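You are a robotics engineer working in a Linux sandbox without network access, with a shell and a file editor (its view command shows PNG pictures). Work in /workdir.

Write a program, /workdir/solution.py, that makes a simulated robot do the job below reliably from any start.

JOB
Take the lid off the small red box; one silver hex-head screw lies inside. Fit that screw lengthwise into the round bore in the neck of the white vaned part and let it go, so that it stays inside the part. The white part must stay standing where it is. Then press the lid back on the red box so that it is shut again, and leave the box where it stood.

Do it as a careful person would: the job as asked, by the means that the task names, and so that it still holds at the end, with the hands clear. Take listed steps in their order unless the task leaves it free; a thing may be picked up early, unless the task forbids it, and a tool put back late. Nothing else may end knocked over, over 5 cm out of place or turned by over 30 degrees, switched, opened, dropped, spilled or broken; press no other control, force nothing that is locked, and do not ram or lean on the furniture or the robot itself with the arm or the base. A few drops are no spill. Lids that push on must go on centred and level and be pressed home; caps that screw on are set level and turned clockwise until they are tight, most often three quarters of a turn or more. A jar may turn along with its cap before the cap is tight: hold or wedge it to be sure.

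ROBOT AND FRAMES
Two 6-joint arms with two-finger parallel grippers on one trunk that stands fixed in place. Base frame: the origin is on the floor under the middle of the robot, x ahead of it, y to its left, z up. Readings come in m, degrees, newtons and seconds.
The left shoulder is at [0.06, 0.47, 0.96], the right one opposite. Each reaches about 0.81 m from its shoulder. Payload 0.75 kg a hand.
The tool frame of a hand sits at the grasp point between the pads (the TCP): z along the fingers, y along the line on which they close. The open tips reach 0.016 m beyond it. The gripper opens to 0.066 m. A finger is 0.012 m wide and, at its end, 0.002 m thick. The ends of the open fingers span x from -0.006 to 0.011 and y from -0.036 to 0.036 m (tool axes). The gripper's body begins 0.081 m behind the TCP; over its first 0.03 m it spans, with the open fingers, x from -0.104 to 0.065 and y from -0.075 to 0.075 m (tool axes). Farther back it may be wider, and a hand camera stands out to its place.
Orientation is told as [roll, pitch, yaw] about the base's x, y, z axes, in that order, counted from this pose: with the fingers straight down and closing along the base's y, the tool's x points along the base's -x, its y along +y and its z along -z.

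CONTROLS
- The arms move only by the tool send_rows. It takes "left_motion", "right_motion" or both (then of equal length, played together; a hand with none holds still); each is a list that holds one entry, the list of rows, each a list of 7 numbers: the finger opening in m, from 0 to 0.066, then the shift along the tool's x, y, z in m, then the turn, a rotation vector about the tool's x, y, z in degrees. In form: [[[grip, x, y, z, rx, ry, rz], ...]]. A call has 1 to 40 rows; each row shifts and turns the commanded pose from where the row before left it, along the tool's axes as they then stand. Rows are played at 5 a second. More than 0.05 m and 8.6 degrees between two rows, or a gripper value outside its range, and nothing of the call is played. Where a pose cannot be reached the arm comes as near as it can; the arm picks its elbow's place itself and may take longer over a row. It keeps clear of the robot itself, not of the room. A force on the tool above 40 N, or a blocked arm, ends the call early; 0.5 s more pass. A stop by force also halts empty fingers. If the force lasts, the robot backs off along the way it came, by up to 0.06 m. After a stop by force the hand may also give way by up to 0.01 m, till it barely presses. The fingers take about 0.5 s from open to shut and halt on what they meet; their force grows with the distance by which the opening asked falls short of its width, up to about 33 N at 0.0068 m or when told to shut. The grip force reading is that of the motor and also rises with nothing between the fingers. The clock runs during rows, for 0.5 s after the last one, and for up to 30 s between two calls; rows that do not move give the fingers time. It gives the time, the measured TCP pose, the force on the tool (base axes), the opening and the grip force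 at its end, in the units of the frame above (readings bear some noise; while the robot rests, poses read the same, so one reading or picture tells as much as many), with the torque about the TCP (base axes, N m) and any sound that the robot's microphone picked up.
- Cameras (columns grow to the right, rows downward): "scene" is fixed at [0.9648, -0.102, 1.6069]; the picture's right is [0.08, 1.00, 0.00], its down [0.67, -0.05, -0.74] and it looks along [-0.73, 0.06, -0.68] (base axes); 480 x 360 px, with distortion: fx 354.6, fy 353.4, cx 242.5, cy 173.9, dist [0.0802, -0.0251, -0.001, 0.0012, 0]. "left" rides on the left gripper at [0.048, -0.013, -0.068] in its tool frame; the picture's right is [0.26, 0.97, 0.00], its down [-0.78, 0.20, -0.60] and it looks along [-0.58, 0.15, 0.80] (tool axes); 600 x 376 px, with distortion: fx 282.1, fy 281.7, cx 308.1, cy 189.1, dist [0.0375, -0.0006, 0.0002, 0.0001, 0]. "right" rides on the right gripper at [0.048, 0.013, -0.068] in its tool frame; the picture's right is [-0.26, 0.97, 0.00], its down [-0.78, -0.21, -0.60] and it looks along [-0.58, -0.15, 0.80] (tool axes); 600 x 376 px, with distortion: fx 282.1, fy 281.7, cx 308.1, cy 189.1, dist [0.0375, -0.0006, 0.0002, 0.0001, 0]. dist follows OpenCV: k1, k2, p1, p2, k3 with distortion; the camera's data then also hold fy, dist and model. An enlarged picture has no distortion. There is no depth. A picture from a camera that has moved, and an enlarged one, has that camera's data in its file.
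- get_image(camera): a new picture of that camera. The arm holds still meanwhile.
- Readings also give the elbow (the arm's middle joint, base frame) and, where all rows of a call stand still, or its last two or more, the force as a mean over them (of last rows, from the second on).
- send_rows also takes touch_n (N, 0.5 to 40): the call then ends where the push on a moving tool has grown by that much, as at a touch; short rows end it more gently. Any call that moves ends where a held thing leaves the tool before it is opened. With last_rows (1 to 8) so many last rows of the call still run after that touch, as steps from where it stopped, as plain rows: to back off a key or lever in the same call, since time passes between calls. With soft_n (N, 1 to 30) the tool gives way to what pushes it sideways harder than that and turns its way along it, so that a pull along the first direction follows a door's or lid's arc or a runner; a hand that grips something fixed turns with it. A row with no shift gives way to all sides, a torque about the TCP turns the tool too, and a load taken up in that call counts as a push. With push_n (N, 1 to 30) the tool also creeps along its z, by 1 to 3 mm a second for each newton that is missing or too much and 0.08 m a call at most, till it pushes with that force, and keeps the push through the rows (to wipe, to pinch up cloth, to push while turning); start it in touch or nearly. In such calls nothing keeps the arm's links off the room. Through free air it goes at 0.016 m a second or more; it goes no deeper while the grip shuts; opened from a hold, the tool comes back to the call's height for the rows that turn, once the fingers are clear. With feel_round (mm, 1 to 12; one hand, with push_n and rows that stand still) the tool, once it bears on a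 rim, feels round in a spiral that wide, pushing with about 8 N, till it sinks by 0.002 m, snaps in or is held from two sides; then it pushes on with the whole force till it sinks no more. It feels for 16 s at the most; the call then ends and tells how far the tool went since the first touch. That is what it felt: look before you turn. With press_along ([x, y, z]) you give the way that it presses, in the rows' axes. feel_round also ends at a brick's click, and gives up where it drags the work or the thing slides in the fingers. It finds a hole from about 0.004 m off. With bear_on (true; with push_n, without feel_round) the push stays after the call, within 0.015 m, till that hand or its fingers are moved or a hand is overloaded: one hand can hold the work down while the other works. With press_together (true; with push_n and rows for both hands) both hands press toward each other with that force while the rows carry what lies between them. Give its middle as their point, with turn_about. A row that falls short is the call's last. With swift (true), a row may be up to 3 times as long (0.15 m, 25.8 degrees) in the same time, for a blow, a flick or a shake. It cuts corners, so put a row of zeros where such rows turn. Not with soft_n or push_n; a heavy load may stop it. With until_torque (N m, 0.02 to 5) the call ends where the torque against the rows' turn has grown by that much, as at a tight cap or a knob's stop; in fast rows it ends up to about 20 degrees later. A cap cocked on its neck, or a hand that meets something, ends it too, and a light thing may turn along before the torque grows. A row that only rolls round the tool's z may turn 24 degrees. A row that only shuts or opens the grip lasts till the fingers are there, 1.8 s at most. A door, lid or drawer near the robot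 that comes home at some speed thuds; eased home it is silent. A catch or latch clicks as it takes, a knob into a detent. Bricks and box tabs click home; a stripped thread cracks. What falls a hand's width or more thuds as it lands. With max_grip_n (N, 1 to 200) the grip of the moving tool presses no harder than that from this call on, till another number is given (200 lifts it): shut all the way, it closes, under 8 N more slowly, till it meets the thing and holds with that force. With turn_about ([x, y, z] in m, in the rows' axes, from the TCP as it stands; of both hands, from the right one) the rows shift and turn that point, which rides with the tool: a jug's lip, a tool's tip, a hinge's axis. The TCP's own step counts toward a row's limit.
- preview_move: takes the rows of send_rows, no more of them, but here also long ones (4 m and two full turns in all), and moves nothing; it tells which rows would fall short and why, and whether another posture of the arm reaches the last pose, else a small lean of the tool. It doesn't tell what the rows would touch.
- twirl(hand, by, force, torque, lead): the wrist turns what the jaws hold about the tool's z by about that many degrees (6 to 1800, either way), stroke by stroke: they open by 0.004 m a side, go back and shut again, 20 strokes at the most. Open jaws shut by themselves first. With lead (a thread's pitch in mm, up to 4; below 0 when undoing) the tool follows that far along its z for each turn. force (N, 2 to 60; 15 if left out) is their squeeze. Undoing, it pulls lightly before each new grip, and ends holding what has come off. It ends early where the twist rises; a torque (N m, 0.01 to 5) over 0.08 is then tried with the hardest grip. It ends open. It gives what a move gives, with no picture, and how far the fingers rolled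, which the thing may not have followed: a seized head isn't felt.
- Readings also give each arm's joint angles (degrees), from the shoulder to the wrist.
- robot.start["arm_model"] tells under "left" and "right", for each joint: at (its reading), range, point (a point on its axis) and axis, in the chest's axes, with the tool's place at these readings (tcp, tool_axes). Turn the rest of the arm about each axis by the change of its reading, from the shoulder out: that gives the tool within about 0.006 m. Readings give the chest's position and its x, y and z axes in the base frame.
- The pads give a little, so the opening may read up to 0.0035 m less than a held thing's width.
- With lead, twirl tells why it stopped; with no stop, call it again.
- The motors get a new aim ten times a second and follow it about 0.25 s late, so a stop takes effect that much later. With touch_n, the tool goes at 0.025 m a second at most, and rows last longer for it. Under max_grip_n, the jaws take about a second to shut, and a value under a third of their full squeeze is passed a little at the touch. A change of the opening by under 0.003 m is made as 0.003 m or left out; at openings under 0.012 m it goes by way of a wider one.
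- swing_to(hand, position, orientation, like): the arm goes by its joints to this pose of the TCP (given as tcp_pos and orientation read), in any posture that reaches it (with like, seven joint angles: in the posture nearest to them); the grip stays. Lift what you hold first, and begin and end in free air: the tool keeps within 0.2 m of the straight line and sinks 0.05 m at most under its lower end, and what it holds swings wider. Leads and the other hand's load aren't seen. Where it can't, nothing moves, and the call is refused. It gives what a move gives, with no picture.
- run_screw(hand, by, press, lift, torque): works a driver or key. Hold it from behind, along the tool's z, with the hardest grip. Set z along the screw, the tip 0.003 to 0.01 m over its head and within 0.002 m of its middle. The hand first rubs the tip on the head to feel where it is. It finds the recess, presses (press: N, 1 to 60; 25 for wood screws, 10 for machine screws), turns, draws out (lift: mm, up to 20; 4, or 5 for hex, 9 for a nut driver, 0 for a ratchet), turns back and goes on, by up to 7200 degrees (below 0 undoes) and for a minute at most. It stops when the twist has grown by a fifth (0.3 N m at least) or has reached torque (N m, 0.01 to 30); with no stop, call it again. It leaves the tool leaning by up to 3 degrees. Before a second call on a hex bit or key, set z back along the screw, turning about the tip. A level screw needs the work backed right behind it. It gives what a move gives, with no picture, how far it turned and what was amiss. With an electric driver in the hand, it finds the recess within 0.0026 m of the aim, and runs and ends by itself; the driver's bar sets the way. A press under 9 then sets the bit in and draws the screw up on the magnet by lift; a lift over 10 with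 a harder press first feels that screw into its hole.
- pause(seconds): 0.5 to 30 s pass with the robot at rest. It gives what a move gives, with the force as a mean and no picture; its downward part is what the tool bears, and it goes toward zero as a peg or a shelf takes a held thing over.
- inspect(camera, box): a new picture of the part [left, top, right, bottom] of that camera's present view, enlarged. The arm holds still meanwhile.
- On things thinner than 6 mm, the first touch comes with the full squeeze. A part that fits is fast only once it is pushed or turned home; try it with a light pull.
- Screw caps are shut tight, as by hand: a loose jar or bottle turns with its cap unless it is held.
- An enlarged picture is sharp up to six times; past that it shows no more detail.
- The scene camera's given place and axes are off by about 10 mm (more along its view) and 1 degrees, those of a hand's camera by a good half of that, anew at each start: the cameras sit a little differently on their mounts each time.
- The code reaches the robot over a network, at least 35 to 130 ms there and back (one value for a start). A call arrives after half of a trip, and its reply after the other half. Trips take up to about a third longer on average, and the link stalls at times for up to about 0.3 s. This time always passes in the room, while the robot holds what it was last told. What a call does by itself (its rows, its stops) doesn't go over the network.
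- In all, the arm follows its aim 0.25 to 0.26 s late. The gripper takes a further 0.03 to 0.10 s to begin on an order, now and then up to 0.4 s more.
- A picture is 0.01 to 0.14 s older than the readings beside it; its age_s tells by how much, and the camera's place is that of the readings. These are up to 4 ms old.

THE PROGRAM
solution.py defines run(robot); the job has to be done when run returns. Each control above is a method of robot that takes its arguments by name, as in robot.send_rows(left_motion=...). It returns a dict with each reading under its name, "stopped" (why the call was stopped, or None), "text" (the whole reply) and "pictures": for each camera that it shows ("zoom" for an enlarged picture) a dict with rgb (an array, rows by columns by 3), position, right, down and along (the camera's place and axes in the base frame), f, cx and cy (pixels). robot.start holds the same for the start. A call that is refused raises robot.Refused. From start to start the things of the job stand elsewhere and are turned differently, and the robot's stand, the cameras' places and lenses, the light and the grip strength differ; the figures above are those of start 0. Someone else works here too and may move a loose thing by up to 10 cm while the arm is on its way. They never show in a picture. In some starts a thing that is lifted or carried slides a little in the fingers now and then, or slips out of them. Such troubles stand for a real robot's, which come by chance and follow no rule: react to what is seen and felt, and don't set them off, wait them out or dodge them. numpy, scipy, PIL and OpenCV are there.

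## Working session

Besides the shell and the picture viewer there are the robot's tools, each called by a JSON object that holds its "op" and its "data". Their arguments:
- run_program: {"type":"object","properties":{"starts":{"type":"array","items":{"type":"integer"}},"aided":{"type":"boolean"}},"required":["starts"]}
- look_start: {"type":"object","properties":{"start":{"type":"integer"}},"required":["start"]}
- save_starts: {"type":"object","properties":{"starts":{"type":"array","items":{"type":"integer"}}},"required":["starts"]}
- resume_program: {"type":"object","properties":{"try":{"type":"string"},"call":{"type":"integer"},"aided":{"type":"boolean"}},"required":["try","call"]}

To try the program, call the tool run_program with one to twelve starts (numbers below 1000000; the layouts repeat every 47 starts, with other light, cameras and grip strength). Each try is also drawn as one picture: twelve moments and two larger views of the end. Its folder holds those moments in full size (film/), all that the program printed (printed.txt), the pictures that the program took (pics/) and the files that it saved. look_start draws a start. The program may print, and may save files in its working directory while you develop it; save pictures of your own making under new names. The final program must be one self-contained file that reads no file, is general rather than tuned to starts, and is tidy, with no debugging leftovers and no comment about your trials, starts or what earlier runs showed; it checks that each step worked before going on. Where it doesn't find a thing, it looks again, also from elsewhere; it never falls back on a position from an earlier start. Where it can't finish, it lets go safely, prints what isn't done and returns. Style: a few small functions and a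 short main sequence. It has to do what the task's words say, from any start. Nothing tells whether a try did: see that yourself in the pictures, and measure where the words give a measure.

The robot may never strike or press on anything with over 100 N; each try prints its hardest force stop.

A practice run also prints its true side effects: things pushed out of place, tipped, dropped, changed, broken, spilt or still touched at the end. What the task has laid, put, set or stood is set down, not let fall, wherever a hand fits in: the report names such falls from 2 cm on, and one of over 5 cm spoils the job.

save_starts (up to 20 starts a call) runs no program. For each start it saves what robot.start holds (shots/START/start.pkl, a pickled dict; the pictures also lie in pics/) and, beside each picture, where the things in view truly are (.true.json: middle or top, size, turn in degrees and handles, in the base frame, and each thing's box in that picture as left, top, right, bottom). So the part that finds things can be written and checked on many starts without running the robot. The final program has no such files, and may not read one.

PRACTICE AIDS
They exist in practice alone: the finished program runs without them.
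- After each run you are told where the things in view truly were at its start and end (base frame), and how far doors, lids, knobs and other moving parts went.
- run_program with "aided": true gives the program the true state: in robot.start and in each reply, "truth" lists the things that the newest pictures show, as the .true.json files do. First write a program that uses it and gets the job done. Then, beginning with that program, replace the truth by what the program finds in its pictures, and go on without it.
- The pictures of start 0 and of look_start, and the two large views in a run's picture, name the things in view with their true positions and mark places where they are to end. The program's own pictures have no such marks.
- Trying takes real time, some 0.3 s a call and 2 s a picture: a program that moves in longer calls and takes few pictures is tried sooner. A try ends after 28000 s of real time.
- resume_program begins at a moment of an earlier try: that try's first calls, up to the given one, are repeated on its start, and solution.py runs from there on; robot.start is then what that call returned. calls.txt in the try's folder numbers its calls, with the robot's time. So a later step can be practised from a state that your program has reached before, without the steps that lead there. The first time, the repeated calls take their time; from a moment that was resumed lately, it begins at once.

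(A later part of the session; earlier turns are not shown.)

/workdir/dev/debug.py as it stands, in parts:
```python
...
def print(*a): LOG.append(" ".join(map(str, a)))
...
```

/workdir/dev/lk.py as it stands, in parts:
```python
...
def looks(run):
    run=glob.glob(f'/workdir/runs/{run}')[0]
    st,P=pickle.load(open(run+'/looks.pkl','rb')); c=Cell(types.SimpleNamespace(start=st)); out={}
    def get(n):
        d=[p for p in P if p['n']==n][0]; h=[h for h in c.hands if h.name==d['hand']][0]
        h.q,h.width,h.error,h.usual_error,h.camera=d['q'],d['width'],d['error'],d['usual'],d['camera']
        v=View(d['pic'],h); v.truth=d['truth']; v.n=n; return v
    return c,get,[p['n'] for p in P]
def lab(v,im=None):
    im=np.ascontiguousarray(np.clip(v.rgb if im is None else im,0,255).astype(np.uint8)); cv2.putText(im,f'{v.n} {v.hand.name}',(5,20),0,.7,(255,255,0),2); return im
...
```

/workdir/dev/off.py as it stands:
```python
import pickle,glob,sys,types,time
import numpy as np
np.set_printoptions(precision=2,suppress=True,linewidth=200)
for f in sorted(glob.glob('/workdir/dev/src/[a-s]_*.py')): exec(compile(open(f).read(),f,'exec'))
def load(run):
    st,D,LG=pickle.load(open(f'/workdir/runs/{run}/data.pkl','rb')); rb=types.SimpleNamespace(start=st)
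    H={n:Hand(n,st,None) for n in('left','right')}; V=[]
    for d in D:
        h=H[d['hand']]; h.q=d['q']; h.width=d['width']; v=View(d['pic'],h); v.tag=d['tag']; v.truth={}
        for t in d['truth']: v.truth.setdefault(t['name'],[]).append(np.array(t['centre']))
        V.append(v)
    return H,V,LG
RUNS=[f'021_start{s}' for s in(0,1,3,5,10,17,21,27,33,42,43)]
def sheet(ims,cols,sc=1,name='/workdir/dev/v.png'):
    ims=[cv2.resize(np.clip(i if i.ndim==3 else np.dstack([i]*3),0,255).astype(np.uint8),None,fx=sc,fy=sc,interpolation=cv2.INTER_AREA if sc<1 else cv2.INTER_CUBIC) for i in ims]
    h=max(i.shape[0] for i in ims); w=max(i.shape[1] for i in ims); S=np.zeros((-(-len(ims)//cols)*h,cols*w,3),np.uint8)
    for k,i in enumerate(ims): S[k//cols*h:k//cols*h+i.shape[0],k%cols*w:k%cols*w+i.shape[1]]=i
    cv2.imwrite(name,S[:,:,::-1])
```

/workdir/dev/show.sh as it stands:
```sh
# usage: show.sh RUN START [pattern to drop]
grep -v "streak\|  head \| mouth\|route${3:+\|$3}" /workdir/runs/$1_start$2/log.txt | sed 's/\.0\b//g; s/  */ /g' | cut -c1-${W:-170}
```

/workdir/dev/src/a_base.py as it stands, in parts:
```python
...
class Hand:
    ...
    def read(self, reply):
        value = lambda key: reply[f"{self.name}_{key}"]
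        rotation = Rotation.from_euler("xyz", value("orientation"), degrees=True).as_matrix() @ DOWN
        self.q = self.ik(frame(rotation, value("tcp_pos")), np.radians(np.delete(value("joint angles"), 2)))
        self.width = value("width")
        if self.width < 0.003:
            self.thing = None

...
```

```bash
cd /workdir && cat dev/src/f_job.py
```

```text
# ---------------------------------------------------------------- taking and laying down

def pinch(hand, thing, grip, widths):
    hand.relax()
    hand.jaws(0)
    note("  gripped", thing, hand.width, state())  # dbg
    if not widths[0] < hand.width < widths[1]:
        raise Trouble(f"the fingers missed the {thing}")
    hand.thing, hand.hold = thing, inv(grip)


def let_go(hand, width=OPEN):
    hand.relax()
    hand.thing = None
    hand.jaws(width)
    hand.move(backed(hand.pose, 0.06))


def lid_pose(cell, name):
    return cell.lid if name == "lid" else lid_on(cell.box)


def take_handle(cell, hand, name, grip):
    """Pinch the lid's handle by its ends, on the box or on the bench."""
    goal = lambda: lid_pose(cell, name) @ grip
    check_part(cell, hand, goal())
    locate(cell, hand, name, goal()[:3, :3])
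    hand.move(backed(goal(), 0.03), trim=1)
    hand.move(goal(), 0.008, trim=2)
    pinch(hand, "lid", grip, 2 * HANDLE[1] + np.array([-0.005, 0.005]))
    cell.home, cell.lid = cell.box if cell.home is None else cell.home, None


def lay_down(cell, hand):
    """Lay what a hand holds on a bare place of the bench."""
    grip = inv(hand.hold)
    ways = lambda: ((spot, way_to(cell, hand, hand.posture(backed(spot @ grip, 0.07)))) for spot in islice(resting_places(cell, hand), 16))
    spot, way = planned(cell, lambda: first(pair for pair in ways() if pair[1]), f"there is no bare place for the {hand.thing}")
    follow(cell, hand, way)
    hand.move(backed(spot @ grip, 0.02))
    hand.move(shifted(spot @ grip, -0.003 * Z), 0.006)
    note("  laid", hand.thing, (spot - cell.box)[:2, 3] * 1e3, state())  # dbg
    setattr(cell, hand.thing, spot)
    let_go(hand, OPEN if hand.thing == "lid" else NARROW)


def move_lid(cell, name):
    """Take the loose lid off the box or off the bench, and lay it in a handy place."""
    hand, grip = planned(cell, lambda: carrier(cell, lid_pose(cell, name)), "no hand reaches the lid")
    take_handle(cell, hand, name, grip)
    hand.move(shifted(hand.pose, 0.025 * Z), 0.005)
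    park(cell, hand)
    lay_down(cell, hand)


def carry_box(cell, place):
    """Carry the shut box by its handle, just above the bench, to a new place."""
    hand, grip = planned(cell, lambda: carrier(cell, lid_on(cell.box), lid_on(place)), "no hand can carry the box")
    note("carry", hand.name, (place - cell.box)[:2, 3] * 1e3, round(yaw_of(inv(cell.box) @ place)))  # dbg
    take_handle(cell, hand, "box", grip)
    hand.move(shifted(hand.pose, 0.005 * Z), 0.005)
    hand.move(shifted(lid_on(place) @ grip, 0.005 * Z), 0.012)
    hand.move(lid_on(place) @ grip, 0.005, trim=1)
    if not cell.shut:
        raise Trouble("the lid came off while the box was carried")
    cell.box = place
    let_go(hand)


# ---------------------------------------------------------------- opening the box

STROKES = ((5, 0), (8, 0), (9, 0), (9, 0)) + ((9, 0.01), (9, -0.01)) * 3    # force in N, and the place along the wall


def pry(cell, holder, push, inward):
    """Press a fingertip on the box's wall and work it up under the lid's rim, which the other hand feels; then draw back."""
    holder.move(shifted(push, -0.012 * inward), trim=1)
    holder.move(push, 0.005, trim=1)
    note("  pry from", state())  # dbg
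    lifter, across, along = cell.other(holder), np.cross(Z, inward), (holder.aim[:3, :3].T @ inward).tolist()
    lifted = lifter.pose[2, 3] + 0.005
    for force, aside in STROKES:
        shift = (aside - (holder.pose - push)[:3, 3] @ across) * across + 0.004 * Z * (lifter.pose[2, 3] < lifted)
        holder.play([holder.ik(shifted(holder.aim, share * shift), holder.q) for share in (0.5, 1)], push_n=force, press_along=along)
        shoved = (holder.pose - push)[:3, 3] @ inward
        note("  pry", force, aside, round(shift[2] * 1e3), (holder.pose - push)[:3, 3] @ np.array([inward, across, Z]).T * 1e3, state()[:64])  # dbg
        if not cell.shut or lifter.thing is None or shoved > 0.03:
            break
    holder.aim = holder.fk(holder.q + holder.pushing(force * inward, apply(holder.pose, TIP)))
    note("  drawing back", state()[:64])  # dbg
    raised = shifted(holder.pose, 0.008 * Z * (not cell.shut))
    for back in (0.003, shoved + 0.012):
        holder.move(shifted(raised, -back * inward), 0.01)
    note("  drawn back", state()[:64])  # dbg
    holder.settle(holder.q)
    return shoved


def pop_lid(cell):
    """One hand holds the lid up by its handle while the other pries at the box's end wall."""
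    complaint = "the two hands cannot both reach the box"
    place = planned(cell, lambda: cell.box if opening_plan(cell, cell.box) else working_place(cell), complaint)
    if place is not cell.box:
        carry_box(cell, place)
    lifter, grip, push, inward = planned(cell, lambda: opening_plan(cell, cell.box), complaint)
    holder = cell.other(lifter)
    note("plan", lifter.name, np.degrees(holder.posture(cell.box @ push)), round(lean_of(push)), round(lean_of(grip)))  # dbg
    take_handle(cell, lifter, "box", grip)
    check_part(cell, holder, cell.box @ push)
    locate(cell, holder, "box", (cell.box @ push)[:3, :3], 0.22)
    box, held_at, inward = cell.box, lifter.pose, cell.box[:3, :3] @ inward
    holder.jaws(NARROW)
    for lower in (0.003, 0.008, 0.003):
        lifter.move(shifted(held_at, 0.003 * Z))
        moved = (lifter.pose - held_at)[:3, 3]
        cell.box = shifted(box, moved * [1, 1, 0])
        shoved = pry(cell, holder, shifted(box @ push, moved - lower * Z), inward)
        if lifter.thing is None:
            raise Trouble("the handle slipped from the fingers")
        lifter.settle(lifter.command)
        note("  settled", (lifter.pose - held_at)[:3, 3] * 1e3, state()[:64])  # dbg
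        if not cell.shut:
            cell.box = shifted(cell.box, max(shoved - 0.005, 0) * inward)
            lifter.move(backed(lifter.pose, 0.025), 0.005)
            note("  lifted", state())  # dbg
            return
    raise Trouble("the lid did not come off")


def find_lid(cell):
    """Look for the lid after it has slipped from the fingers; one that lies loose on the box is lifted off."""
    spot = lambda view: recognise(view, LOOSE_LID, None, in_the_way(cell, view.hand, "lid"))
    found = search(cell, cell.nearest_first(cell.box)[0], cell.box[:3, 3], spot)
    if found:
        cell.lid = found[0]
        note("  found lid", off_truth("lid", cell.lid))  # dbg
        return
    move_lid(cell, "box")


# ---------------------------------------------------------------- the screw

def look_for_screw(cell):
    """The screw's pose: in the box, or on the bench as seen from close above it."""
    for _ in range(3):
        near = cell.box if cell.screw is None else cell.screw
        looker, target = cell.nearest_first(near)[0], apply(near, 0.02 * Z)
        park(cell, cell.other(looker))
        cell.screw = search(cell, looker, target, partial(spot_screw, cell), TABLE + 0.08, overhead(target))
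        if cell.screw is None:
            break
        if distance(cell.screw, near) < 0.04 or cell.screw[2, 3] > TABLE:
            return cell.screw
    raise Trouble("the screw is not to be seen")


def take_screw(cell):
    """Find the screw and pick it up by its shank."""
    screw = look_for_screw(cell)
    box = cell.box if screw[2, 3] > TABLE else None
    note("screw", box is not None, (inv(cell.box) @ screw)[:2, 3] * 1e3, round(yaw_of(inv(cell.box) @ screw), 1), state())  # dbg
    hand, grip = planned(cell, lambda: screw_plan(cell, screw, box) or screw_plan(cell, screw, box, False), "no hand reaches the screw")
    check_part(cell, hand, screw @ grip)
    if box is None:
        travel(cell, hand, view_pose(hand, (screw @ grip)[:3, :3], screw[:3, 3], 0.17))
        closer = screw_on_bench(cell, hand.look())
        if closer is not None and distance(closer, screw) < 0.02 and abs(yaw_of(inv(screw) @ closer)) < 25:
            screw = closer
    else:
        locate(cell, hand, "box", (screw @ grip)[:3, :3])
        screw = cell.box @ inv(box) @ screw
    goal = screw @ grip
    hand.jaws(PINCH)
    hand.move(backed(goal, 0.05), trim=2)
    hand.move(goal, 0.006, trim=2)
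    note("  at screw", hand.name, grip[1, 3], round(grip[1, 2], 2), (hand.pose - goal)[:3, 3] * 1e3, state())  # dbg
    pinch(hand, "screw", grip, (0.005, 0.013))
    cell.screw = None
    hand.move(shifted(hand.pose, 0.06 * Z), 0.01)
    return hand


def drop_screw(cell, hand):
    """Lower the screw that a hand holds into the bore, and let it go."""
    try:
        pose = planned(cell, lambda: insertion(cell, hand, inv(hand.hold)), "this hand does not reach the bore")
    except Trouble:
        park(cell, hand)
        lay_down(cell, hand)
        raise
    check_part(cell, hand, mouth_view(hand, pose, cell.mouth), 1)
    mouth = see_mouth(cell, hand, pose)[1]
    if mouth is None:
        raise Trouble("the bore is not to be seen")
    goal = shifted(pose, mouth)
    above_rim = lambda pose, gap: shifted(pose, max(mouth[2] + gap - apply(pose, hand.load)[:, 2].min(), 0) * Z)
    hand.move(above_rim(hand.pose, 0.02))
    hand.move(above_rim(goal, 0.012), trim=2)
    note("  over bore", state())  # dbg
    hand.move(goal, 0.006, trim=1)
    miss = (hand.pose - goal)[:3, 3]
    note("  in bore", hand.width, miss * 1e3, state())  # dbg
    if hand.thing is None or norm(miss[:2]) > 0.008 or miss[2] > 0.005:
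        raise Trouble("the screw did not enter the bore")
    hand.relax()
    for width in (NARROW, 0) * 6:
        if hand.thing:
            hand.jaws(width)
            note("  released", hand.width, state())  # dbg
    if hand.thing:
        raise Trouble("the screw does not leave the fingers")
    hand.move(shifted(hand.pose, 0.03 * Z))
    hand.jaws(OPEN)
    view, mouth = see_mouth(cell, hand, pose)
    if mouth is not None and not mouth_is_clear(view, mouth):
        raise Trouble("the screw has not gone down the bore")
    cell.fitted = True


# ---------------------------------------------------------------- shutting the box

def fetch_lid(cell):
    """See just where the box is, then take the lid from the bench with the same hand."""
    if cell.lid is None:
        find_lid(cell)
    try:
        hand, grip, cell.lid = planned(cell, lambda: shutting_plan(cell), "no hand reaches both the lid and the box")
    except Trouble:
        move_lid(cell, "lid")
        raise
    note("shutting", hand.name, round(lean_of(grip)))  # dbg
    check_part(cell, hand, lid_on(cell.box) @ grip)
    locate(cell, hand, "box", (cell.box @ grip)[:3, :3])
    error_at_box = hand.error
    take_handle(cell, hand, "lid", grip)
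    hand.move(backed(hand.pose, 0.018), 0.008)
    hand.error = error_at_box
    return hand


def see_held_lid(cell, hand):
    """See how the lid sits in the fingers, from where it hides the box behind it."""
    goal = lid_on(cell.box) @ inv(hand.hold)
    ray = apply(goal, hand.camera[:3, 3]) - lid_on(cell.box)[:3, 3]
    travel(cell, hand, shifted(goal, 0.045 * ray / norm(ray)))
    hand.hold = fit_held_lid(hand.look(), hand.hold)


def press_on(cell, hand, goal):
    """Set the lid on the rim and press, ever harder, till it snaps."""
    hand.move(shifted(goal, 0.007 * Z), 0.008, trim=1)
    hand.move(shifted(goal, -0.003 * Z), 0.004)
    rest = hand.q
    note("  landed", (hand.pose - goal)[:3, 3] * 1e3, state()[:66])  # dbg
    for force in (6, 10, 14):
        if not cell.shut:
            hand.play([rest + hand.pushing(-force * Z, goal[:3, 3])] * 2)
    note("  pressed", force, (hand.pose - goal)[:3, 3] * 1e3, state()[:66])  # dbg


def snap_on(cell, hand):
    """Press the lid on; where it does not snap, the other hand's camera tells how far off the middle it lies."""
    see_held_lid(cell, hand)
    looker, target = cell.other(hand), apply(cell.box, 0.03 * Z)
    spot = lambda view: fit_lid_on_rim(view, cell.box, in_the_way(cell, view.hand, "box"))
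    for _ in range(6):
        press_on(cell, hand, lid_on(cell.box) @ inv(hand.hold))
        if cell.shut:
            return let_go(hand)
        hand.relax()
        offset = search(cell, looker, target, spot, TABLE + 0.08, oblique(target, cell.dice))
        if offset is None:
            break
        cell.box = levelled(hand.pose @ hand.hold @ inv(offset))
        hand.move(shifted(hand.pose, 0.006 * Z), 0.006)
    raise Trouble("the lid did not snap on")


# ---------------------------------------------------------------- the job

def take_lid_off(cell):
    if cell.shut:
        pop_lid(cell)
    if cell.holding("lid"):
        lay_down(cell, cell.holding("lid"))
    if cell.lid is None:
        find_lid(cell)


def fit_screw(cell):
    if not cell.fitted:
        drop_screw(cell, cell.holding("screw") or take_screw(cell))


def put_lid_on(cell):
    if cell.holding("screw"):
        lay_down(cell, cell.holding("screw"))
    if not cell.shut:
        snap_on(cell, cell.holding("lid") or fetch_lid(cell))


def put_box_back(cell):
    put_lid_on(cell)
    for _ in range(3 * (cell.home is not None)):
        hand, grip = planned(cell, lambda: carrier(cell, lid_on(cell.box)), "no hand reaches the box")
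        locate(cell, hand, "box", (cell.box @ grip)[:3, :3])
        place = planned(cell, lambda: home_place(cell), "no hand can carry the box")
        if place is cell.box:
            return
        carry_box(cell, place)


def clear_hands(cell):
    """Free the hands and draw them clear; the shut box is set down, a loose lid is laid aside, the screw is kept."""
    for hand in sorted(cell.hands, key=lambda hand: bool(hand.thing)):
        hand.settle(hand.q)
        if hand.thing == "lid" and cell.shut:
            hand.move(shifted(hand.pose, (TABLE + BOX[2] - (hand.pose @ hand.hold)[2, 3]) * Z), 0.004)
            let_go(hand)
        elif hand.thing and hand.pose[2, 3] < PART_TOP + 0.05:
            hand.move(shifted(hand.pose, 0.03 * Z), 0.008)
        elif hand.pose[2, 3] < TABLE + 0.08:
            let_go(hand, min(hand.width + 0.006, OPEN))
        hand.error = hand.usual_error
        if hand.thing == "lid":
            lay_down(cell, hand)
        park(cell, hand)


def persist(cell, step, attempts=7):
    """Try a step till it works; gives whether it did."""
    for _ in range(attempts):
        try:
            step(cell)
            note("done", step.__name__, state())  # dbg
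            return True
        except Trouble as trouble:
            print(f"{step.__name__}: {trouble}")
            note("    ", state())  # dbg
        if step is not clear_hands:
            persist(cell, clear_hands, 3)
    print("Not done:", step.__name__)
    return False


def run(robot):
    robot = watch(robot)  # dbg
    cell = Cell(robot)
    if persist(cell, survey):
        if persist(cell, take_lid_off):
            persist(cell, fit_screw)
        if persist(cell, put_lid_on):
            persist(cell, put_box_back)
    persist(cell, clear_hands, 3)
```

```bash
cd /workdir && cat dev/src/c_room.py; sed -n 1,50p dev/src/b_see.py
```

```text
# ---------------------------------------------------------------- keeping clear

def shell(low, high, gap=0.012):
    """Points over the faces of a block."""
    axes = [np.linspace(a, b, int((b - a) / gap) + 2) for a, b in zip(low, high)]
    points = np.array(list(product(*axes)))
    return points[(np.isclose(points, low) | np.isclose(points, high)).any(1)]


def finger_points(width, sides=(1, -1)):
    z, knots = np.arange(0.016, -0.076, -0.005), [-0.075, -0.047, -0.03, -0.01, 0.016]
    xs = [np.interp(z, knots, v) for v in ([-0.02, -0.03, -0.021, -0.012, -0.003], [0.02, 0.03, 0.021, 0.014, 0.008])]
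    ys = [np.interp(z, knots, v) + width / 2 for v in ([0.007, 0.006, 0.004, 0.002, 0], [0.027, 0.027, 0.022, 0.013, 0.002])]
    return np.vstack([np.c_[x, side * y, z] for x, y, side in product(xs, ys, sides)])


GRIPPER = np.vstack([shell([-0.02, -0.075, -0.098], [0.02, 0.075, -0.075]),
                     shell([-0.105, -0.025, -0.137], [-0.058, 0.025, -0.093]),
                     shell([0.042, -0.03, -0.092], [0.065, 0.03, -0.062]),
                     shell([-0.038, -0.033, -0.23], [0.033, 0.033, -0.09], 0.018)])


FIXTURES = np.array([[[0.51, 0.12, 1.17], [9, 9, 9]],       # blocks of the room to keep out of: the scanner's leads,
                     [[0.57, 0.02, 1.05], [9, 9, 9]],       # the scanner,
                     [[0.42, -9, 0], [9, -0.40, 9]],        # the side wall of the booth,
                     [[-9, -9, 0], [0.2, 9, 0.83]]])        # and the robot's own stand
LID_BLOCK = np.array([LID[0], LID[1], HANDLE[2]])
POINTS = {"lid": shell(LID * [-1, -1, 0], LID, 0.02), None: np.zeros((0, 3)),
          "screw": shell([-HEAD / 2, -SCREW / 2, 0.002], [HEAD / 2, SCREW / 2, HEAD], 0.02)}
FOREARM = np.array([[radius * c, radius * s, along] for radius, (c, s, _), along in product([0.04], circle(1, 0, 8), np.arange(0, 0.25, 0.03))])


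@cache
def tool_points(width):
    return np.vstack([finger_points(width), GRIPPER])


def body(hand, q, width=None):
    """Points over an arm from the forearm to the fingertips."""
    points, axes = hand.pivots(q)
    across = np.cross(axes[2], axes[3])
    forearm = frame(np.c_[axes[2], across, axes[3] * np.sign(axes[3] @ (points[2] - points[4]))], points[4])
    return np.vstack([apply(hand.fk(q), tool_points(hand.grip if width is None else width)), apply(forearm, FOREARM)])


def outside(excess):
    """Signed distance from a solid, given how far each point lies beyond each of its faces."""
    return norm(np.maximum(excess, 0), axis=1) + np.minimum(excess.max(1), 0)


def from_block(points, pose, size):
    p = apply(inv(pose), points)
    return outside(np.c_[np.abs(p[:, :2]) - size[:2], p[:, 2] - size[2], -p[:, 2]]).min()


def from_part(points, mouth):
    """Clearance from the white part: a wide foot and a narrow neck."""
    return min(outside(np.c_[norm(points[:, :2] - mouth[:2], axis=1) - radius, points[:, 2] - mouth[2] + below]).min()
               for radius, below in ((FOOT, 0.09), (NECK + 0.003, 0)))


class Cell:
    """The two hands, and what is known of the things on the bench."""

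    def __init__(self, robot):
        self.robot, self.hands = robot, [Hand(name, robot.start, self.call) for name in ("left", "right")]
        self.box = self.lid = self.screw = self.mouth = self.home = self.free = self.tall = None
        self.shut, self.fitted, self.stirred, self.caution = True, False, False, 1
        self.brightest, self.dice = overview(robot.start["pictures"]["scene"]), np.random.default_rng(0)

    def call(self, control, **arguments):
        """Use one of the robot's controls; keep the readings, and note when the lid is heard to pop or snap."""
        try:
            reply = getattr(self.robot, control)(**arguments)
        except self.robot.Refused as refusal:
            raise Trouble(refusal) from None
        for hand in self.hands:
            if f"{hand.name}_tcp_pos" in reply:
                hand.read(reply)
        for sound in re.findall(r"pop|snap", "".join(re.findall(r"heard:.*", reply["text"]))):
            self.shut = sound == "snap"
        return reply

    def glance(self):
        """Whether the scene camera shows something white round the white part where it has never shown any."""
        light = overview(self.call("get_image", camera="scene")["pictures"]["scene"])
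        near = norm(BENCH[..., :2] - self.mouth[:2], axis=2) < 0.16
        fresh = near & (light > 1.4 * self.brightest + 10) & (light > 0.6 * np.percentile(self.brightest[near], 98))
        self.brightest = np.maximum(self.brightest, light)
        fresh.sum() > 3 and note("    glance", fresh.sum(), state()[-32:])  # dbg
        return fresh.sum() > 30

    def holding(self, thing):
        return next((hand for hand in self.hands if hand.thing == thing), None)

    @property
    def covered(self):
        """Whether the lid is on the box, be it shut or loose."""
        return self.shut or (self.lid is None and self.holding("lid") is None)

    def nearest_first(self, pose):
        return sorted(self.hands, key=lambda hand: norm(hand.points[1] - pose[:3, 3]))

    def other(self, hand):
        return self.hands[hand is self.hands[0]]

    def beside(self, hand, q=None):
        """A function that gives the clearance of points from the other arm, as it stands or at a posture."""
        other = self.other(hand)
        tree = cKDTree(body(other, other.angles if q is None else q))
        return lambda points: tree.query(points, distance_upper_bound=0.06)[0].min() - 0.008

    def gap(self, points):
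        """Clearance from the bench, the things that stand on it (but for the red ones) and what hangs over it."""
        above = points[:, 2] - PART_TOP
        gaps = [(points[:, 2] - TABLE).min() + 0.008] + [np.maximum(low - points, points - high).max(1).min() for low, high in FIXTURES]
        if self.tall is None:
            return min(*gaps, above.min())
        return min(*gaps, np.maximum(lookup(self.tall, points), above).min(), from_part(points, self.mouth))

    def red_gap(self, points):
        blocks = (self.box, LID_BLOCK + BOX[2] * Z if self.covered else BOX), (self.lid, LID_BLOCK)
        return min([from_block(points, pose, size) for pose, size in blocks if pose is not None], default=1)

    def room_for(self, points, margin, part_margin):
        """Whether the bench is bare under these points."""
        return lookup(self.free, points).min() > margin and from_part(points, self.mouth) > part_margin

    def posture(self, hand, pose, width, margin=0.015, tips=True, beside=None):
        """Joint angles for a pose, if it is in reach with a bent wrist and clear of things; else None."""
        margin *= self.caution
        q = hand.posture(pose) if hand.reaches(pose) and self.gap(apply(pose, GRIPPER[::3])) > margin else None
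        if q is None or abs(q[4]) < 0.25:
            return None
        points = body(hand, q, width)
        points = points if tips else points[norm(points - pose[:3, 3], axis=1) > 0.045]
        return q if min(self.gap(points), (beside or self.beside(hand))(points)) > margin else None


def home(hand):
    return frame(DOWN, (0.27, 0.36 * hand.side, 1.12))


def nearest(ways, q):
    return min(ways, key=lambda way: norm(way[-1] - q))


def route(start, goal, free, sprout):
    """Postures that lead from start to goal in straight, free pieces; trees of ways sprout from both ends till they meet."""
    clear = lambda a, b: all(map(free, joint_steps(a, b, 0.07)))
    trees, out, back = ([[start]], [[goal]]), [start], [goal]
    for attempt in range(500):
        if out and clear(out[-1], back[-1]):
            way, postures = out + back[::-1], [start]
            while len(way) > 1:
                way = way[next(i for i in range(len(way) - 1, 0, -1) if i == 1 or clear(way[0], way[i])):]
                postures.append(way[0])
            return postures[1:]
        out, (way, q) = None, sprout(trees[attempt % 2])
        if free(q) and clear(way[-1], q):
            trees[attempt % 2].append(way + [q])
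            out, back = (nearest(tree, q) for tree in trees)
    return None


def way_to(cell, hand, goal):
    """The postures by which a hand gets to a posture without meeting anything; None if there are none."""
    if goal is None:
        return None
    beside, dice = cell.beside(hand), cell.dice
    span = np.array([hand.angles, goal, hand.posture(home(hand))])
    low, high = np.maximum(span.min(0) - 0.35, hand.limits[:, 0] + 0.15), np.minimum(span.max(0) + 0.25, hand.limits[:, 1] - 0.15)

    def gap(q):
        points = np.vstack([body(hand, q), apply(hand.fk(q), hand.load)])
        return min(cell.gap(points), cell.red_gap(points), beside(points))

    def sprout(ways):
        """A new posture on from one of the ways: toward a random one, or with the hand drawn up and back."""
        lure = dice.uniform(low, high)
        way = nearest(ways, lure)
        if dice.random() < 0.5:
            return way, way[-1] + (lure - way[-1]) * min(1, dice.uniform(0.2, 0.9) / norm(lure - way[-1]))
        pose = shifted(hand.fk(way[-1]), dice.normal([-0.02, 0, 0.025], 0.025))
        return way, np.clip(hand.ik(pose, way[-1]), np.maximum(low, way[-1] - 0.5), np.minimum(high, way[-1] + 0.5))

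    ends = [(hand.angles, gap(hand.angles)), (goal, max(gap(goal), 0.004))]
    free = lambda margin, q: gap(q) > min(margin, *(room - 0.003 + 0.025 * norm(q - end) for end, room in ends))
    return first(route(hand.angles, goal, partial(free, margin), sprout) for margin in (0.026, 0.02, 0.014))


def follow(cell, hand, way):
    """Swing along a way; low beside the white part go by short stages, and see after each that it has not been moved."""
    path = [q for a, b in zip([hand.angles] + way, way) for q in joint_steps(a, b, 0.12)]
    while path:
        start, count = apply(hand.pose, GRIPPER), 1
        for q in path[1:]:
            points = np.vstack([body(hand, q), apply(hand.fk(q), hand.load)])
            low, step = points[points[:, 2] < PART_TOP + 0.025], apply(hand.fk(q), GRIPPER) - start
            if cell.mouth is not None and len(low) and step[:, 2].min() < 0.01 and norm(step, axis=1).max() > 0.045 and from_part(low, cell.mouth) < 0.11:
                break
            count += 1
        hand.swing(path[:count])
        path = path[count:]
        if path and cell.glance():
            cell.stirred = True
            raise Trouble("something has moved beside the white part")


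def travel(cell, hand, pose):
    way = way_to(cell, hand, hand.posture(pose))
    if way is None:
        raise Trouble(f"the {hand.name} hand has no clear way")
    len(way) > 1 and note("    route", hand.name, len(way))  # dbg
    follow(cell, hand, way)


def park(cell, hand):
    hand.error = hand.usual_error
    if distance(hand.pose, home(hand)) > 0.04:
        travel(cell, hand, home(hand))
    hand.jaws(hand.grip if hand.thing else OPEN)


def view_pose(hand, rotation, target, length, laden=False):
    """The pose from which the camera sees a target at this distance: between the open fingers, or past a load."""
    ray = turn(X, 15 * hand.side) @ turn(Y, -14) @ Z if laden else turn(Y, -21) @ Z
    return frame(rotation, target - rotation @ (hand.camera[:3, 3] * [1, laden, 1] + length * ray))


def outlooks(cell, hand, target, lengths, height=TABLE):
    """Clear postures that keep the hand above a height and show a target, each with the camera's place."""
    found = []
    for azimuth, lean, roll in product((-30, 0, 30), (0, 20, 40, 55), (-50, 0, 50, -130, 130)):
        for length in lengths:
            pose = view_pose(hand, pointing(hand.azimuth(target) + azimuth, lean, roll), target, length, bool(hand.thing))
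            if hand.reaches(pose) and apply(pose, np.vstack([TIP, GRIPPER]))[:, 2].min() > height + 0.03:
                q = cell.posture(hand, pose, hand.grip, 0.03)
                if q is not None and cell.red_gap(body(hand, q)) > 0.03:
                    found.append((q, (pose @ hand.camera)[:3, 3]))
                    break
    return found

# ---------------------------------------------------------------- the red box and its lid

def slab(half_x, half_y, radius, heights):
    """The corners of an upright block with rounded vertical edges."""
    angles = np.linspace(0, np.pi / 2, 4)
    corner = np.c_[half_x + radius * (np.cos(angles) - 1), half_y + radius * (np.sin(angles) - 1)]
    return np.array([[sx * x, sy * y, z] for (x, y), sx, sy, z in product(corner, (1, -1), (1, -1), heights)])


OPEN_BOX = [np.vstack([slab(*BOX[:2] - inset, 0.008 - inset, [z]) for inset, z in
                       ((0.0011, 0.0015), (0, 0.009), (0, BOX[2] - 0.0022), (0.0022, BOX[2]))])]
LOOSE_LID = [slab(*LID[:2], 0.0016, (0, LID[2])), slab(*HANDLE[:2], 0.002, (LID[2], HANDLE[2] - 0.0005))]
SHUT_BOX = OPEN_BOX + [part + BOX[2] * Z for part in LOOSE_LID]


def redness(view):
    """How red each pixel is once the colour cast is taken out, and the mask of the red ones."""
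    rgb = cv2.GaussianBlur(view.rgb, (0, 0), 0.7)
    plain = rgb[(rgb.max(2) < 1.7 * rgb.min(2)) & (rgb[..., 1] > 25)]
    if len(plain) > 500:
        rgb = rgb / np.median(plain / plain[:, 1:2], axis=0)
    red = rgb[..., 0] - rgb[..., 1]
    mask = (red > 0.36 * rgb[..., 0]) & (red > 14) & (rgb[..., 0] > 1.15 * rgb[..., 2])
    return red, cv2.morphologyEx(mask.astype(np.uint8), cv2.MORPH_OPEN, np.ones((3, 3), np.uint8))


def red_patches(view, hidden=()):
    """Each sizeable red patch: its convex hull, and those points of its outline that are true edges."""
    (red, mask), clear, patches = redness(view), view.clear(hidden), []
    legible = clear & (cv2.erode(cv2.blur(view.rgb[..., 0], (3, 3)), np.ones((9, 9))) > 10)    # black may be red in shadow
    for contour in cv2.findContours(mask * clear, cv2.RETR_EXTERNAL, cv2.CHAIN_APPROX_NONE)[0]:
        if cv2.contourArea(contour) < 400:
            continue
        hull, pixels = cv2.convexHull(contour), contour[:, 0].astype(float)
        normals = -normals_of(np.roll(pixels, -3, 0) - np.roll(pixels, 3, 0))
        probes = pixels[:, None] + normals[:, None] * np.arange(-3, 3.1, 0.25)[:, None]
        levels = sample(red, probes)
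        inside = np.clip((levels - levels[:, -1:]) / (levels[:, :1] - levels[:, -1:] + 1e-6), 0, 1).mean(1)
        edge = pixels + normals * (6.25 * inside - 2.58)[:, None]
        dent = np.array([cv2.pointPolygonTest(hull, tuple(p), True) for p in pixels])
        good = (levels[:, 0] - levels[:, -1] > 14) & (sample(legible, probes[:, -1], 0) > 0) & (dent < 2)
        if good.sum() > 30:
            patches.append((hull[:, 0], edge[good][::1 + good.sum() // 150]))
    return patches


def outline_misses(view, camera, pixels, shape):
    """Signed distances in pixels from the red silhouette of a shape, seen from a camera pose in its frame."""
    def misses(part):
```

```bash
cd /workdir && cp -r dev/src dev/src_bak8; W=230 bash dev/show.sh 128 115 | tail -120; cat dev/lk.py dev/at.py dev/rs.py dev/mkres.py
```

```text
 44 calibrated 10 0.58 [-0.4 0. -0.2 1.8 0.2 0.9] [ 1. -0.1 0.6 -3.4 -0.6 -2.1]
 44 done survey B(410 -50 802 y-90 t0) L(410 -50 835 y-90 t0) W(477 222 860 y85 t0)
 44 carry right [-30. 0.] 0
 46 located box right [ 0.3 -0.8] 0.3 [ 0. -0. 0. -0.2 0.1 0. ] ('off', array([-0.2, -3.2]))
 53 gripped lid 0.0489 B(409 -49 802 y-90 t0) L(409 -49 835 y-90 t0) W(477 222 860 y85 t0)
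 61 plan right [ 45.4 35.7 110.4 -47. -38.9 -41.6] 66 0
 63 located box right [0.2 0.7] -0.7 [ 0. -0.1 0. -0.1 0.1 -0. ] ('off', array([-0.2, -2.7]))
 69 gripped lid 0.0489 B(380 -48 803 y-91 t0) L(380 -48 836 y-91 t0) W(477 222 860 y85 t0)
 85 located box left [0.7 1.2] 1.2 [ 0. -0.1 0.3 0.1 0.1 1.2] ('off', array([ 0.5, -2.5]))
 90 pry from B(381 -47 807 y-91 t0) L(381 -47 840 y-91 t0) W(477 222 860 y85 t0)
 91 pry 5 0 4 [-0.1 -0.2 -3.2] B(382 -48 807 y-91 t0) L(382 -48 840 y-91 t0) W(477.
 TEXT 92 heard: pop
 92 pry 8 0 4 [ 8.3 -3.2 0.9] B(384 -57 802 y-89 t0) L(382 -49 841 y-91 t0) W(477.
 92 drawing back B(384 -57 802 y-89 t0) L(382 -49 841 y-91 t0) W(477.
 94 drawn back B(384 -57 802 y-89 t0) L(382 -48 842 y-91 t0) W(477.
 96 settled [2.4 0. 6.7] B(384 -57 802 y-89 t0) L(382 -48 842 y-91 t0) W(477.
 97 lifted B(384 -57 802 y-89 t0) L(381 -47 869 y-91 t0) W(477 222 860 y85 t0)
103 laid lid [ -0. -160.] B(384 -57 802 y-89 t0) L(381 -211 790 y-90 t0) W(477 222 860 y85 t0)
106 done take_lid_off B(384 -57 802 y-89 t0) L(382 -211 790 y-90 t0) W(477 222 860 y85 t0)
108 screw True [ 1.2 14.8] -3.5 B(384 -57 802 y-89 t0) L(382 -211 790 y-90 t0) S(384 -41 793 y-90 t0) W(477 222 860 y85 t0)
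111 located box left [4.9 0.7] -0.6 [ 0.1 0.1 -0. -0.1 -0.3 -0.1] ('off', array([ 0.2, -3.5]))
118 at screw left -0.015540867563370465 -0.28 [ 1.1 -1.6 3. ] B(384 -57 802 y-89 t0) L(382 -211 790 y-90 t0) S(384 -41 793 y-90 t0) W(477 222 860 y85 t0)
120 gripped screw 0 B(385 -57 802 y-89 t0) L(382 -211 790 y-90 t0) S(386 -41 793 y-89 t0) W(477 222 860 y85 t0)
fit_screw: the fingers missed the screw
120 B(385 -57 802 y-89 t0) L(382 -211 790 y-90 t0) S(386 -41 793 y-89 t0) W(477 222 860 y85 t0)
127 done clear_hands B(384 -56 802 y-89 t0) L(382 -211 790 y-90 t0) S(384 -40 793 y-89 t0) W(477 222 860 y85 t0)
129 screw True [ 0.9 14.3] -1.9 B(384 -56 802 y-89 t0) L(382 -211 790 y-90 t0) S(384 -40 793 y-89 t0) W(477 222 860 y85 t0)
132 located box left [4.2 0.7] -0.3 [ 0.1 0.1 -0. -0.2 -0.2 -0.1] ('off', array([ 0.1, -2.9]))
139 at screw left -0.015540867563370465 -0.28 [ 0.4 1. -0.4] B(384 -56 802 y-89 t0) L(382 -211 790 y-90 t0) S(384 -40 793 y-89 t0) W(477 222 860 y85 t0)
141 gripped screw 0.0084 B(384 -56 802 y-89 t0) L(382 -211 790 y-90 t0) S(386 -40 793 y-92 t1) W(477 222 860 y85 t0)
 TEXT 143 stopped in row 5 (left hand): the held thing left the tool; the commanded pose is now the measured one
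fit_screw: stopped in row 5 (left hand): the held thing left the tool; the commanded pose is now the measured one
143 B(383 -54 802 y-87 t0) L(382 -211 790 y-90 t0) S(376 -17 791 y164 t60) W(477 222 860 y85 t0)
147 done clear_hands B(383 -54 802 y-87 t0) L(382 -211 790 y-90 t0) S(376 -17 791 y164 t60) W(477 222 860 y85 t0)
149 screw True [-2.8 35.6] 76.4 B(383 -54 802 y-87 t0) L(382 -211 790 y-90 t0) S(376 -17 791 y164 t60) W(477 222 860 y85 t0)
153 located box right [ 0.6 -2.4] 1 [ 0. -0.3 0.1 -1.4 0.4 0.2] ('off', array([-2.8, -7. ]))
158 at screw right -0.013212167151935844 0.14 [1.9 2.3 2.4] B(383 -50 802 y-87 t0) L(382 -211 790 y-90 t0) S(377 -12 791 y164 t60) W(477 222 860 y85 t0)
160 gripped screw 0.016 B(383 -51 802 y-87 t0) L(382 -211 790 y-90 t0) S(377 -10 792 y168 t59) W(477 222 860 y85 t0)
fit_screw: the fingers missed the screw
160 B(383 -51 802 y-87 t0) L(382 -211 790 y-90 t0) S(377 -10 792 y168 t59) W(477 222 860 y85 t0)
168 done clear_hands B(383 -51 802 y-87 t0) L(382 -211 790 y-90 t0) S(377 -11 791 y168 t60) W(477 222 860 y85 t0)
170 screw True [-2.3 36.9] 78.5 B(383 -51 802 y-87 t0) L(382 -211 790 y-90 t0) S(377 -11 791 y168 t60) W(477 222 860 y85 t0)
174 located box right [8. 1.7] 0.2 [ 0.1 0.4 -0.1 0.2 -0.8 -0.3] ('off', array([ 3.6, -2. ]))
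179 at screw right -0.012 0 [ 0. -0.8 -0.4] B(382 -51 802 y-87 t0) L(382 -211 790 y-90 t0) S(376 -10 791 y172 t60) W(477 222 860 y85 t0)
181 gripped screw 0.0158 B(382 -52 802 y-88 t0) L(382 -211 790 y-90 t0) S(376 -8 792 y169 t53) W(477 222 860 y85 t0)
fit_screw: the fingers missed the screw
181 B(382 -52 802 y-88 t0) L(382 -211 790 y-90 t0) S(376 -8 792 y169 t53) W(477 222 860 y85 t0)
189 done clear_hands B(382 -52 802 y-88 t0) L(382 -211 790 y-90 t0) S(376 -9 791 y167 t60) W(477 222 860 y85 t0)
191 screw True [-2. 40.7] 79.9 B(382 -52 802 y-88 t0) L(382 -211 790 y-90 t0) S(376 -9 791 y167 t60) W(477 222 860 y85 t0)
195 located box right [2.1 2. ] 0.9 [ 0. 0.6 -0.4 0.9 0.3 -1.8] ('off', array([ 1. , -0.5]))
202 at screw right -0.012 0 [0.5 1.2 1.4] B(384 -40 802 y-89 t0) L(382 -211 790 y-90 t0) S(378 3 791 y171 t60) W(477 222 860 y85 t0)
204 gripped screw 0 B(385 -38 802 y-89 t0) L(382 -211 790 y-90 t0) S(380 7 791 y171 t60) W(477 222 860 y85 t0)
fit_screw: the fingers missed the screw
204 B(385 -38 802 y-89 t0) L(382 -211 790 y-90 t0) S(380 7 791 y171 t60) W(477 222 860 y85 t0)
212 done clear_hands B(385 -38 802 y-89 t0) L(382 -211 790 y-90 t0) S(380 7 791 y172 t60) W(477 222 860 y85 t0)
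214 screw True [-2.2 42.4] 87 B(385 -38 802 y-89 t0) L(382 -211 790 y-90 t0) S(380 7 791 y172 t60) W(477 222 860 y85 t0)
218 located box right [2.3 3.6] 1.9 [-0. 0.6 -0.1 1.6 0.3 -2.8] ('off', array([ 0.4, -0.1]))
225 at screw right -0.012 0 [-0.3 0.3 0.5] B(387 -25 802 y-88 t0) L(382 -211 790 y-90 t0) S(380 19 791 y176 t60) W(477 222 860 y85 t0)
227 gripped screw 0 B(388 -23 802 y-87 t0) L(382 -211 790 y-90 t0) S(381 21 791 y178 t60) W(477 222 860 y85 t0)
fit_screw: the fingers missed the screw
227 B(388 -23 802 y-87 t0) L(382 -211 790 y-90 t0) S(381 21 791 y178 t60) W(477 222 860 y85 t0)
235 done clear_hands B(389 -21 802 y-87 t0) L(382 -211 790 y-90 t0) S(381 22 791 y179 t60) W(477 222 860 y85 t0)
237 screw True [-5.3 41.9] 89.6 B(389 -21 802 y-87 t0) L(382 -211 790 y-90 t0) S(381 22 791 y179 t60) W(477 222 860 y85 t0)
241 located box right [14.1 5.1] 1.6 [ 0.1 0.5 -0.1 0.9 0.3 -2.5] ('off', array([-2.3, -0.6]))
248 at screw right -0.012 0 [ 0.2 -1. -0.3] B(388 -10 802 y-86 t0) L(382 -211 790 y-90 t0) S(380 33 791 y179 t60) W(477 222 860 y85 t0)
250 gripped screw 0 B(389 -9 802 y-86 t0) L(382 -211 790 y-90 t0) S(381 34 791 y180 t60) W(477 222 860 y85 t0)
fit_screw: the fingers missed the screw
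250 B(389 -9 802 y-86 t0) L(382 -211 790 y-90 t0) S(381 34 791 y180 t60) W(477 222 860 y85 t0)
258 done clear_hands B(389 -9 802 y-86 t0) L(382 -211 790 y-90 t0) S(381 34 791 y180 t60) W(477 222 860 y85 t0)
Not done: fit_screw
258 shutting right 0
260 located box right [3.4 9.7] -1 [-0. 0.1 0. -0.3 -0.1 -0. ] ('off', array([ 1.2, -2.8]))
262 located lid right [-0.5 -0.2] 0.2 [-0. -0.2 -0. -0.1 0.3 -0. ] ('off', array([-2.1, -3.1]))
269 gripped lid 0.0489 B(389 -9 802 y-86 t0) L(382 -210 790 y-89 t0) S(381 34 791 y180 t60) W(477 222 860 y85 t0)
272 held lid [-0.6 0. -5.6] [-0.1 0.6 0. ] [0.1 0.1 0.1]
275 landed [ 1.5 1.1 -0.6] B(391 -7 802 y-87 t0) L(391 -7 836 y-86 t0) S(392 39
 TEXT 276 heard: snap
276 pressed 14 [ 1.3 0.8 -2. ] B(391 -7 802 y-87 t0) L(391 -7 835 y-86 t0) S(392 38
279 done put_lid_on B(391 -7 802 y-87 t0) L(391 -7 835 y-86 t0) S(392 38 791 y175 t60) W(477 222 860 y85 t0)
282 located box right [0.3 2.7] -0.4 [-0. -0. -0. 0.1 -0.1 -0. ] ('off', array([-0.5, -2.2]))
283 carry right [ 19.4 -44. ] -4
285 located box right [-0.4 -0.4] 0.1 [-0. -0. 0. 0.1 0. 0. ] ('off', array([-0.9, -2.6]))
290 gripped lid 0.0489 B(391 -7 802 y-87 t0) L(391 -7 835 y-86 t0) S(389 24 791 y-177 t60) W(477 222 860 y85 t0)
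300 located box right [1. 0.5] -0.2 [ 0. -0. -0. 0.1 -0. -0. ] ('off', array([-0.2, -1.7]))
301 done put_box_back B(411 -51 802 y-91 t0) L(411 -51 835 y-90 t0) S(411 -20 791 y180 t60) W(477 222 860 y85 t0)
303 done clear_hands B(411 -51 802 y-91 t0) L(411 -51 835 y-90 t0) S(411 -20 791 y180 t60) W(477 222 860 y85 t0)
cpu 31 sim 697.5 calls 303
def note(*a): print(*a)
exec(open('/workdir/dev/off.py').read())
def looks(run):
    run=glob.glob(f'/workdir/runs/{run}')[0]
    st,P=pickle.load(open(run+'/looks.pkl','rb')); c=Cell(types.SimpleNamespace(start=st)); out={}
    def get(n):
        d=[p for p in P if p['n']==n][0]; h=[h for h in c.hands if h.name==d['hand']][0]
        h.q,h.width,h.error,h.usual_error,h.camera=d['q'],d['width'],d['error'],d['usual'],d['camera']
        v=View(d['pic'],h); v.truth=d['truth']; v.n=n; return v
    return c,get,[p['n'] for p in P]
def lab(v,im=None):
    im=np.ascontiguousarray(np.clip(v.rgb if im is None else im,0,255).astype(np.uint8)); cv2.putText(im,f'{v.n} {v.hand.name}',(5,20),0,.7,(255,255,0),2); return im
if __name__=='__main__':
    c,get,ns=looks(sys.argv[1]); print(ns)
    sel=[n for n in ns if int(sys.argv[2])<=n<=int(sys.argv[3])]
    sheet([lab(get(n)) for n in sel],3,float(sys.argv[4]) if len(sys.argv)>4 else .75)
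def note(*a): pass
exec(open('/workdir/dev/off.py').read())
def at(run,n):
    run=glob.glob(f'/workdir/runs/{run}')[0]
    st,P=pickle.load(open(run+'/looks.pkl','rb')); S,free,tall=pickle.load(open(run+'/states.pkl','rb'))
    c=Cell(types.SimpleNamespace(start=st)); c.free,c.tall=free,tall; s=S[n]
    c.box,c.lid,c.mouth,c.shut,c.home=s['box'],s['lid'],s['mouth'],s['shut'],s['home']
    for h,d in zip(c.hands,s['hands']):
        for k,v in d.items(): setattr(h,k,v)
    return c
def gaps(c,h,q):
    p=np.vstack([body(h,q),apply(h.fk(q),h.load)]); above=p[:,2]-PART_TOP
    return dict(bench=(p[:,2]-TABLE).min()+.008,fix=[round(np.maximum(l-p,p-u).max(1).min(),3) for l,u in FIXTURES],tall=np.maximum(lookup(c.tall,p),above).min(),part=from_part(p,c.mouth),red=c.red_gap(p),other=c.beside(h)(p))
def show(d): return {k:(round(float(v),3) if np.isscalar(v) else [float(x) for x in v]) for k,v in d.items()}
# build a resume experiment: python3 dev/rs.py START body.py
import sys,pickle,glob,numpy as np
s=pickle.load(open('/workdir/shots/%s/start.pkl'%sys.argv[1],'rb'))
def lit(o):
    if isinstance(o,dict): return {k:lit(v) for k,v in o.items() if k not in('rgb','text','truth')}
    if isinstance(o,np.ndarray): return o.tolist()
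    if isinstance(o,(list,tuple)): return [lit(v) for v in o]
    if isinstance(o,np.generic): return o.item()
    return o
src=''.join(open(f).read() for f in sorted(glob.glob('/workdir/dev/src/[a-s]_*.py')))+open('/workdir/dev/debug.py').read()
src+='\nS0=%r\n'%lit(s)+'''
def resumed(robot, grips=(0,0), settle=True):
    now=dict(robot.start); w=watch(robot); w.start=S0; cell=Cell(w); w.start=now
    for h,g in zip(cell.hands,grips):
        h.read(now); h.grip=g; h.aim=h.fk(h.q)
        if settle: h.settle(h.q)
    return cell
'''+open(sys.argv[2]).read()
open('/workdir/solution.py','w').write(src)
# python3 dev/mkres.py RUN START N body.py : resume experiment with the calibration that the run had at look N
import sys,pickle,subprocess,numpy as np
run,s,n,body=sys.argv[1:5]
st,P=pickle.load(open(f'/workdir/runs/{run}_start{s}/looks.pkl','rb'))
cal={}
for p in P:
    if p['n']<=int(n): cal[p['hand']]=(p['error'].tolist(),p['usual'].tolist(),p['camera'].tolist())
open('/tmp/body.py','w').write('CAL=%r\n'%cal+'''
def calibrated(robot,grips):
    cell=resumed(robot,grips)
    for h in cell.hands: h.error,h.usual_error,h.camera=map(np.array,CAL[h.name])
    return cell
'''+open(body).read())
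subprocess.run(['python3','/workdir/dev/rs.py',s,'/tmp/body.py'])
```

```bash
cd /workdir && cat > /tmp/a.py <<'E'
exec(open('/workdir/dev/lk.py').read().split("if __name__")[0])
c,get,ns=looks('128_start115'); print(ns)
ims=[]
for n in (149,170,191,214,237,153):
    v=get(n); im=lab(v); 
    t=[x for x in v.truth if 'screw' in str(x.get('name',''))]
    print(n,t)
    ims.append(im)
sheet(ims,2,1)
E
python3 /tmp/a.py
```

```text
[4, 6, 8, 11, 13, 15, 18, 20, 23, 26, 28, 32, 34, 37, 40, 43, 46, 63, 71, 85, 108, 111, 129, 132, 149, 153, 170, 174, 191, 195, 214, 218, 237, 241, 260, 262, 272, 282, 285, 300]Traceback (most recent call last):
  File "/tmp/a.py", line 6, in <module>
    t=[x for x in v.truth if 'screw' in str(x.get('name',''))]
                                            ^^^^^
AttributeError: 'str' object has no attribute 'get'
```

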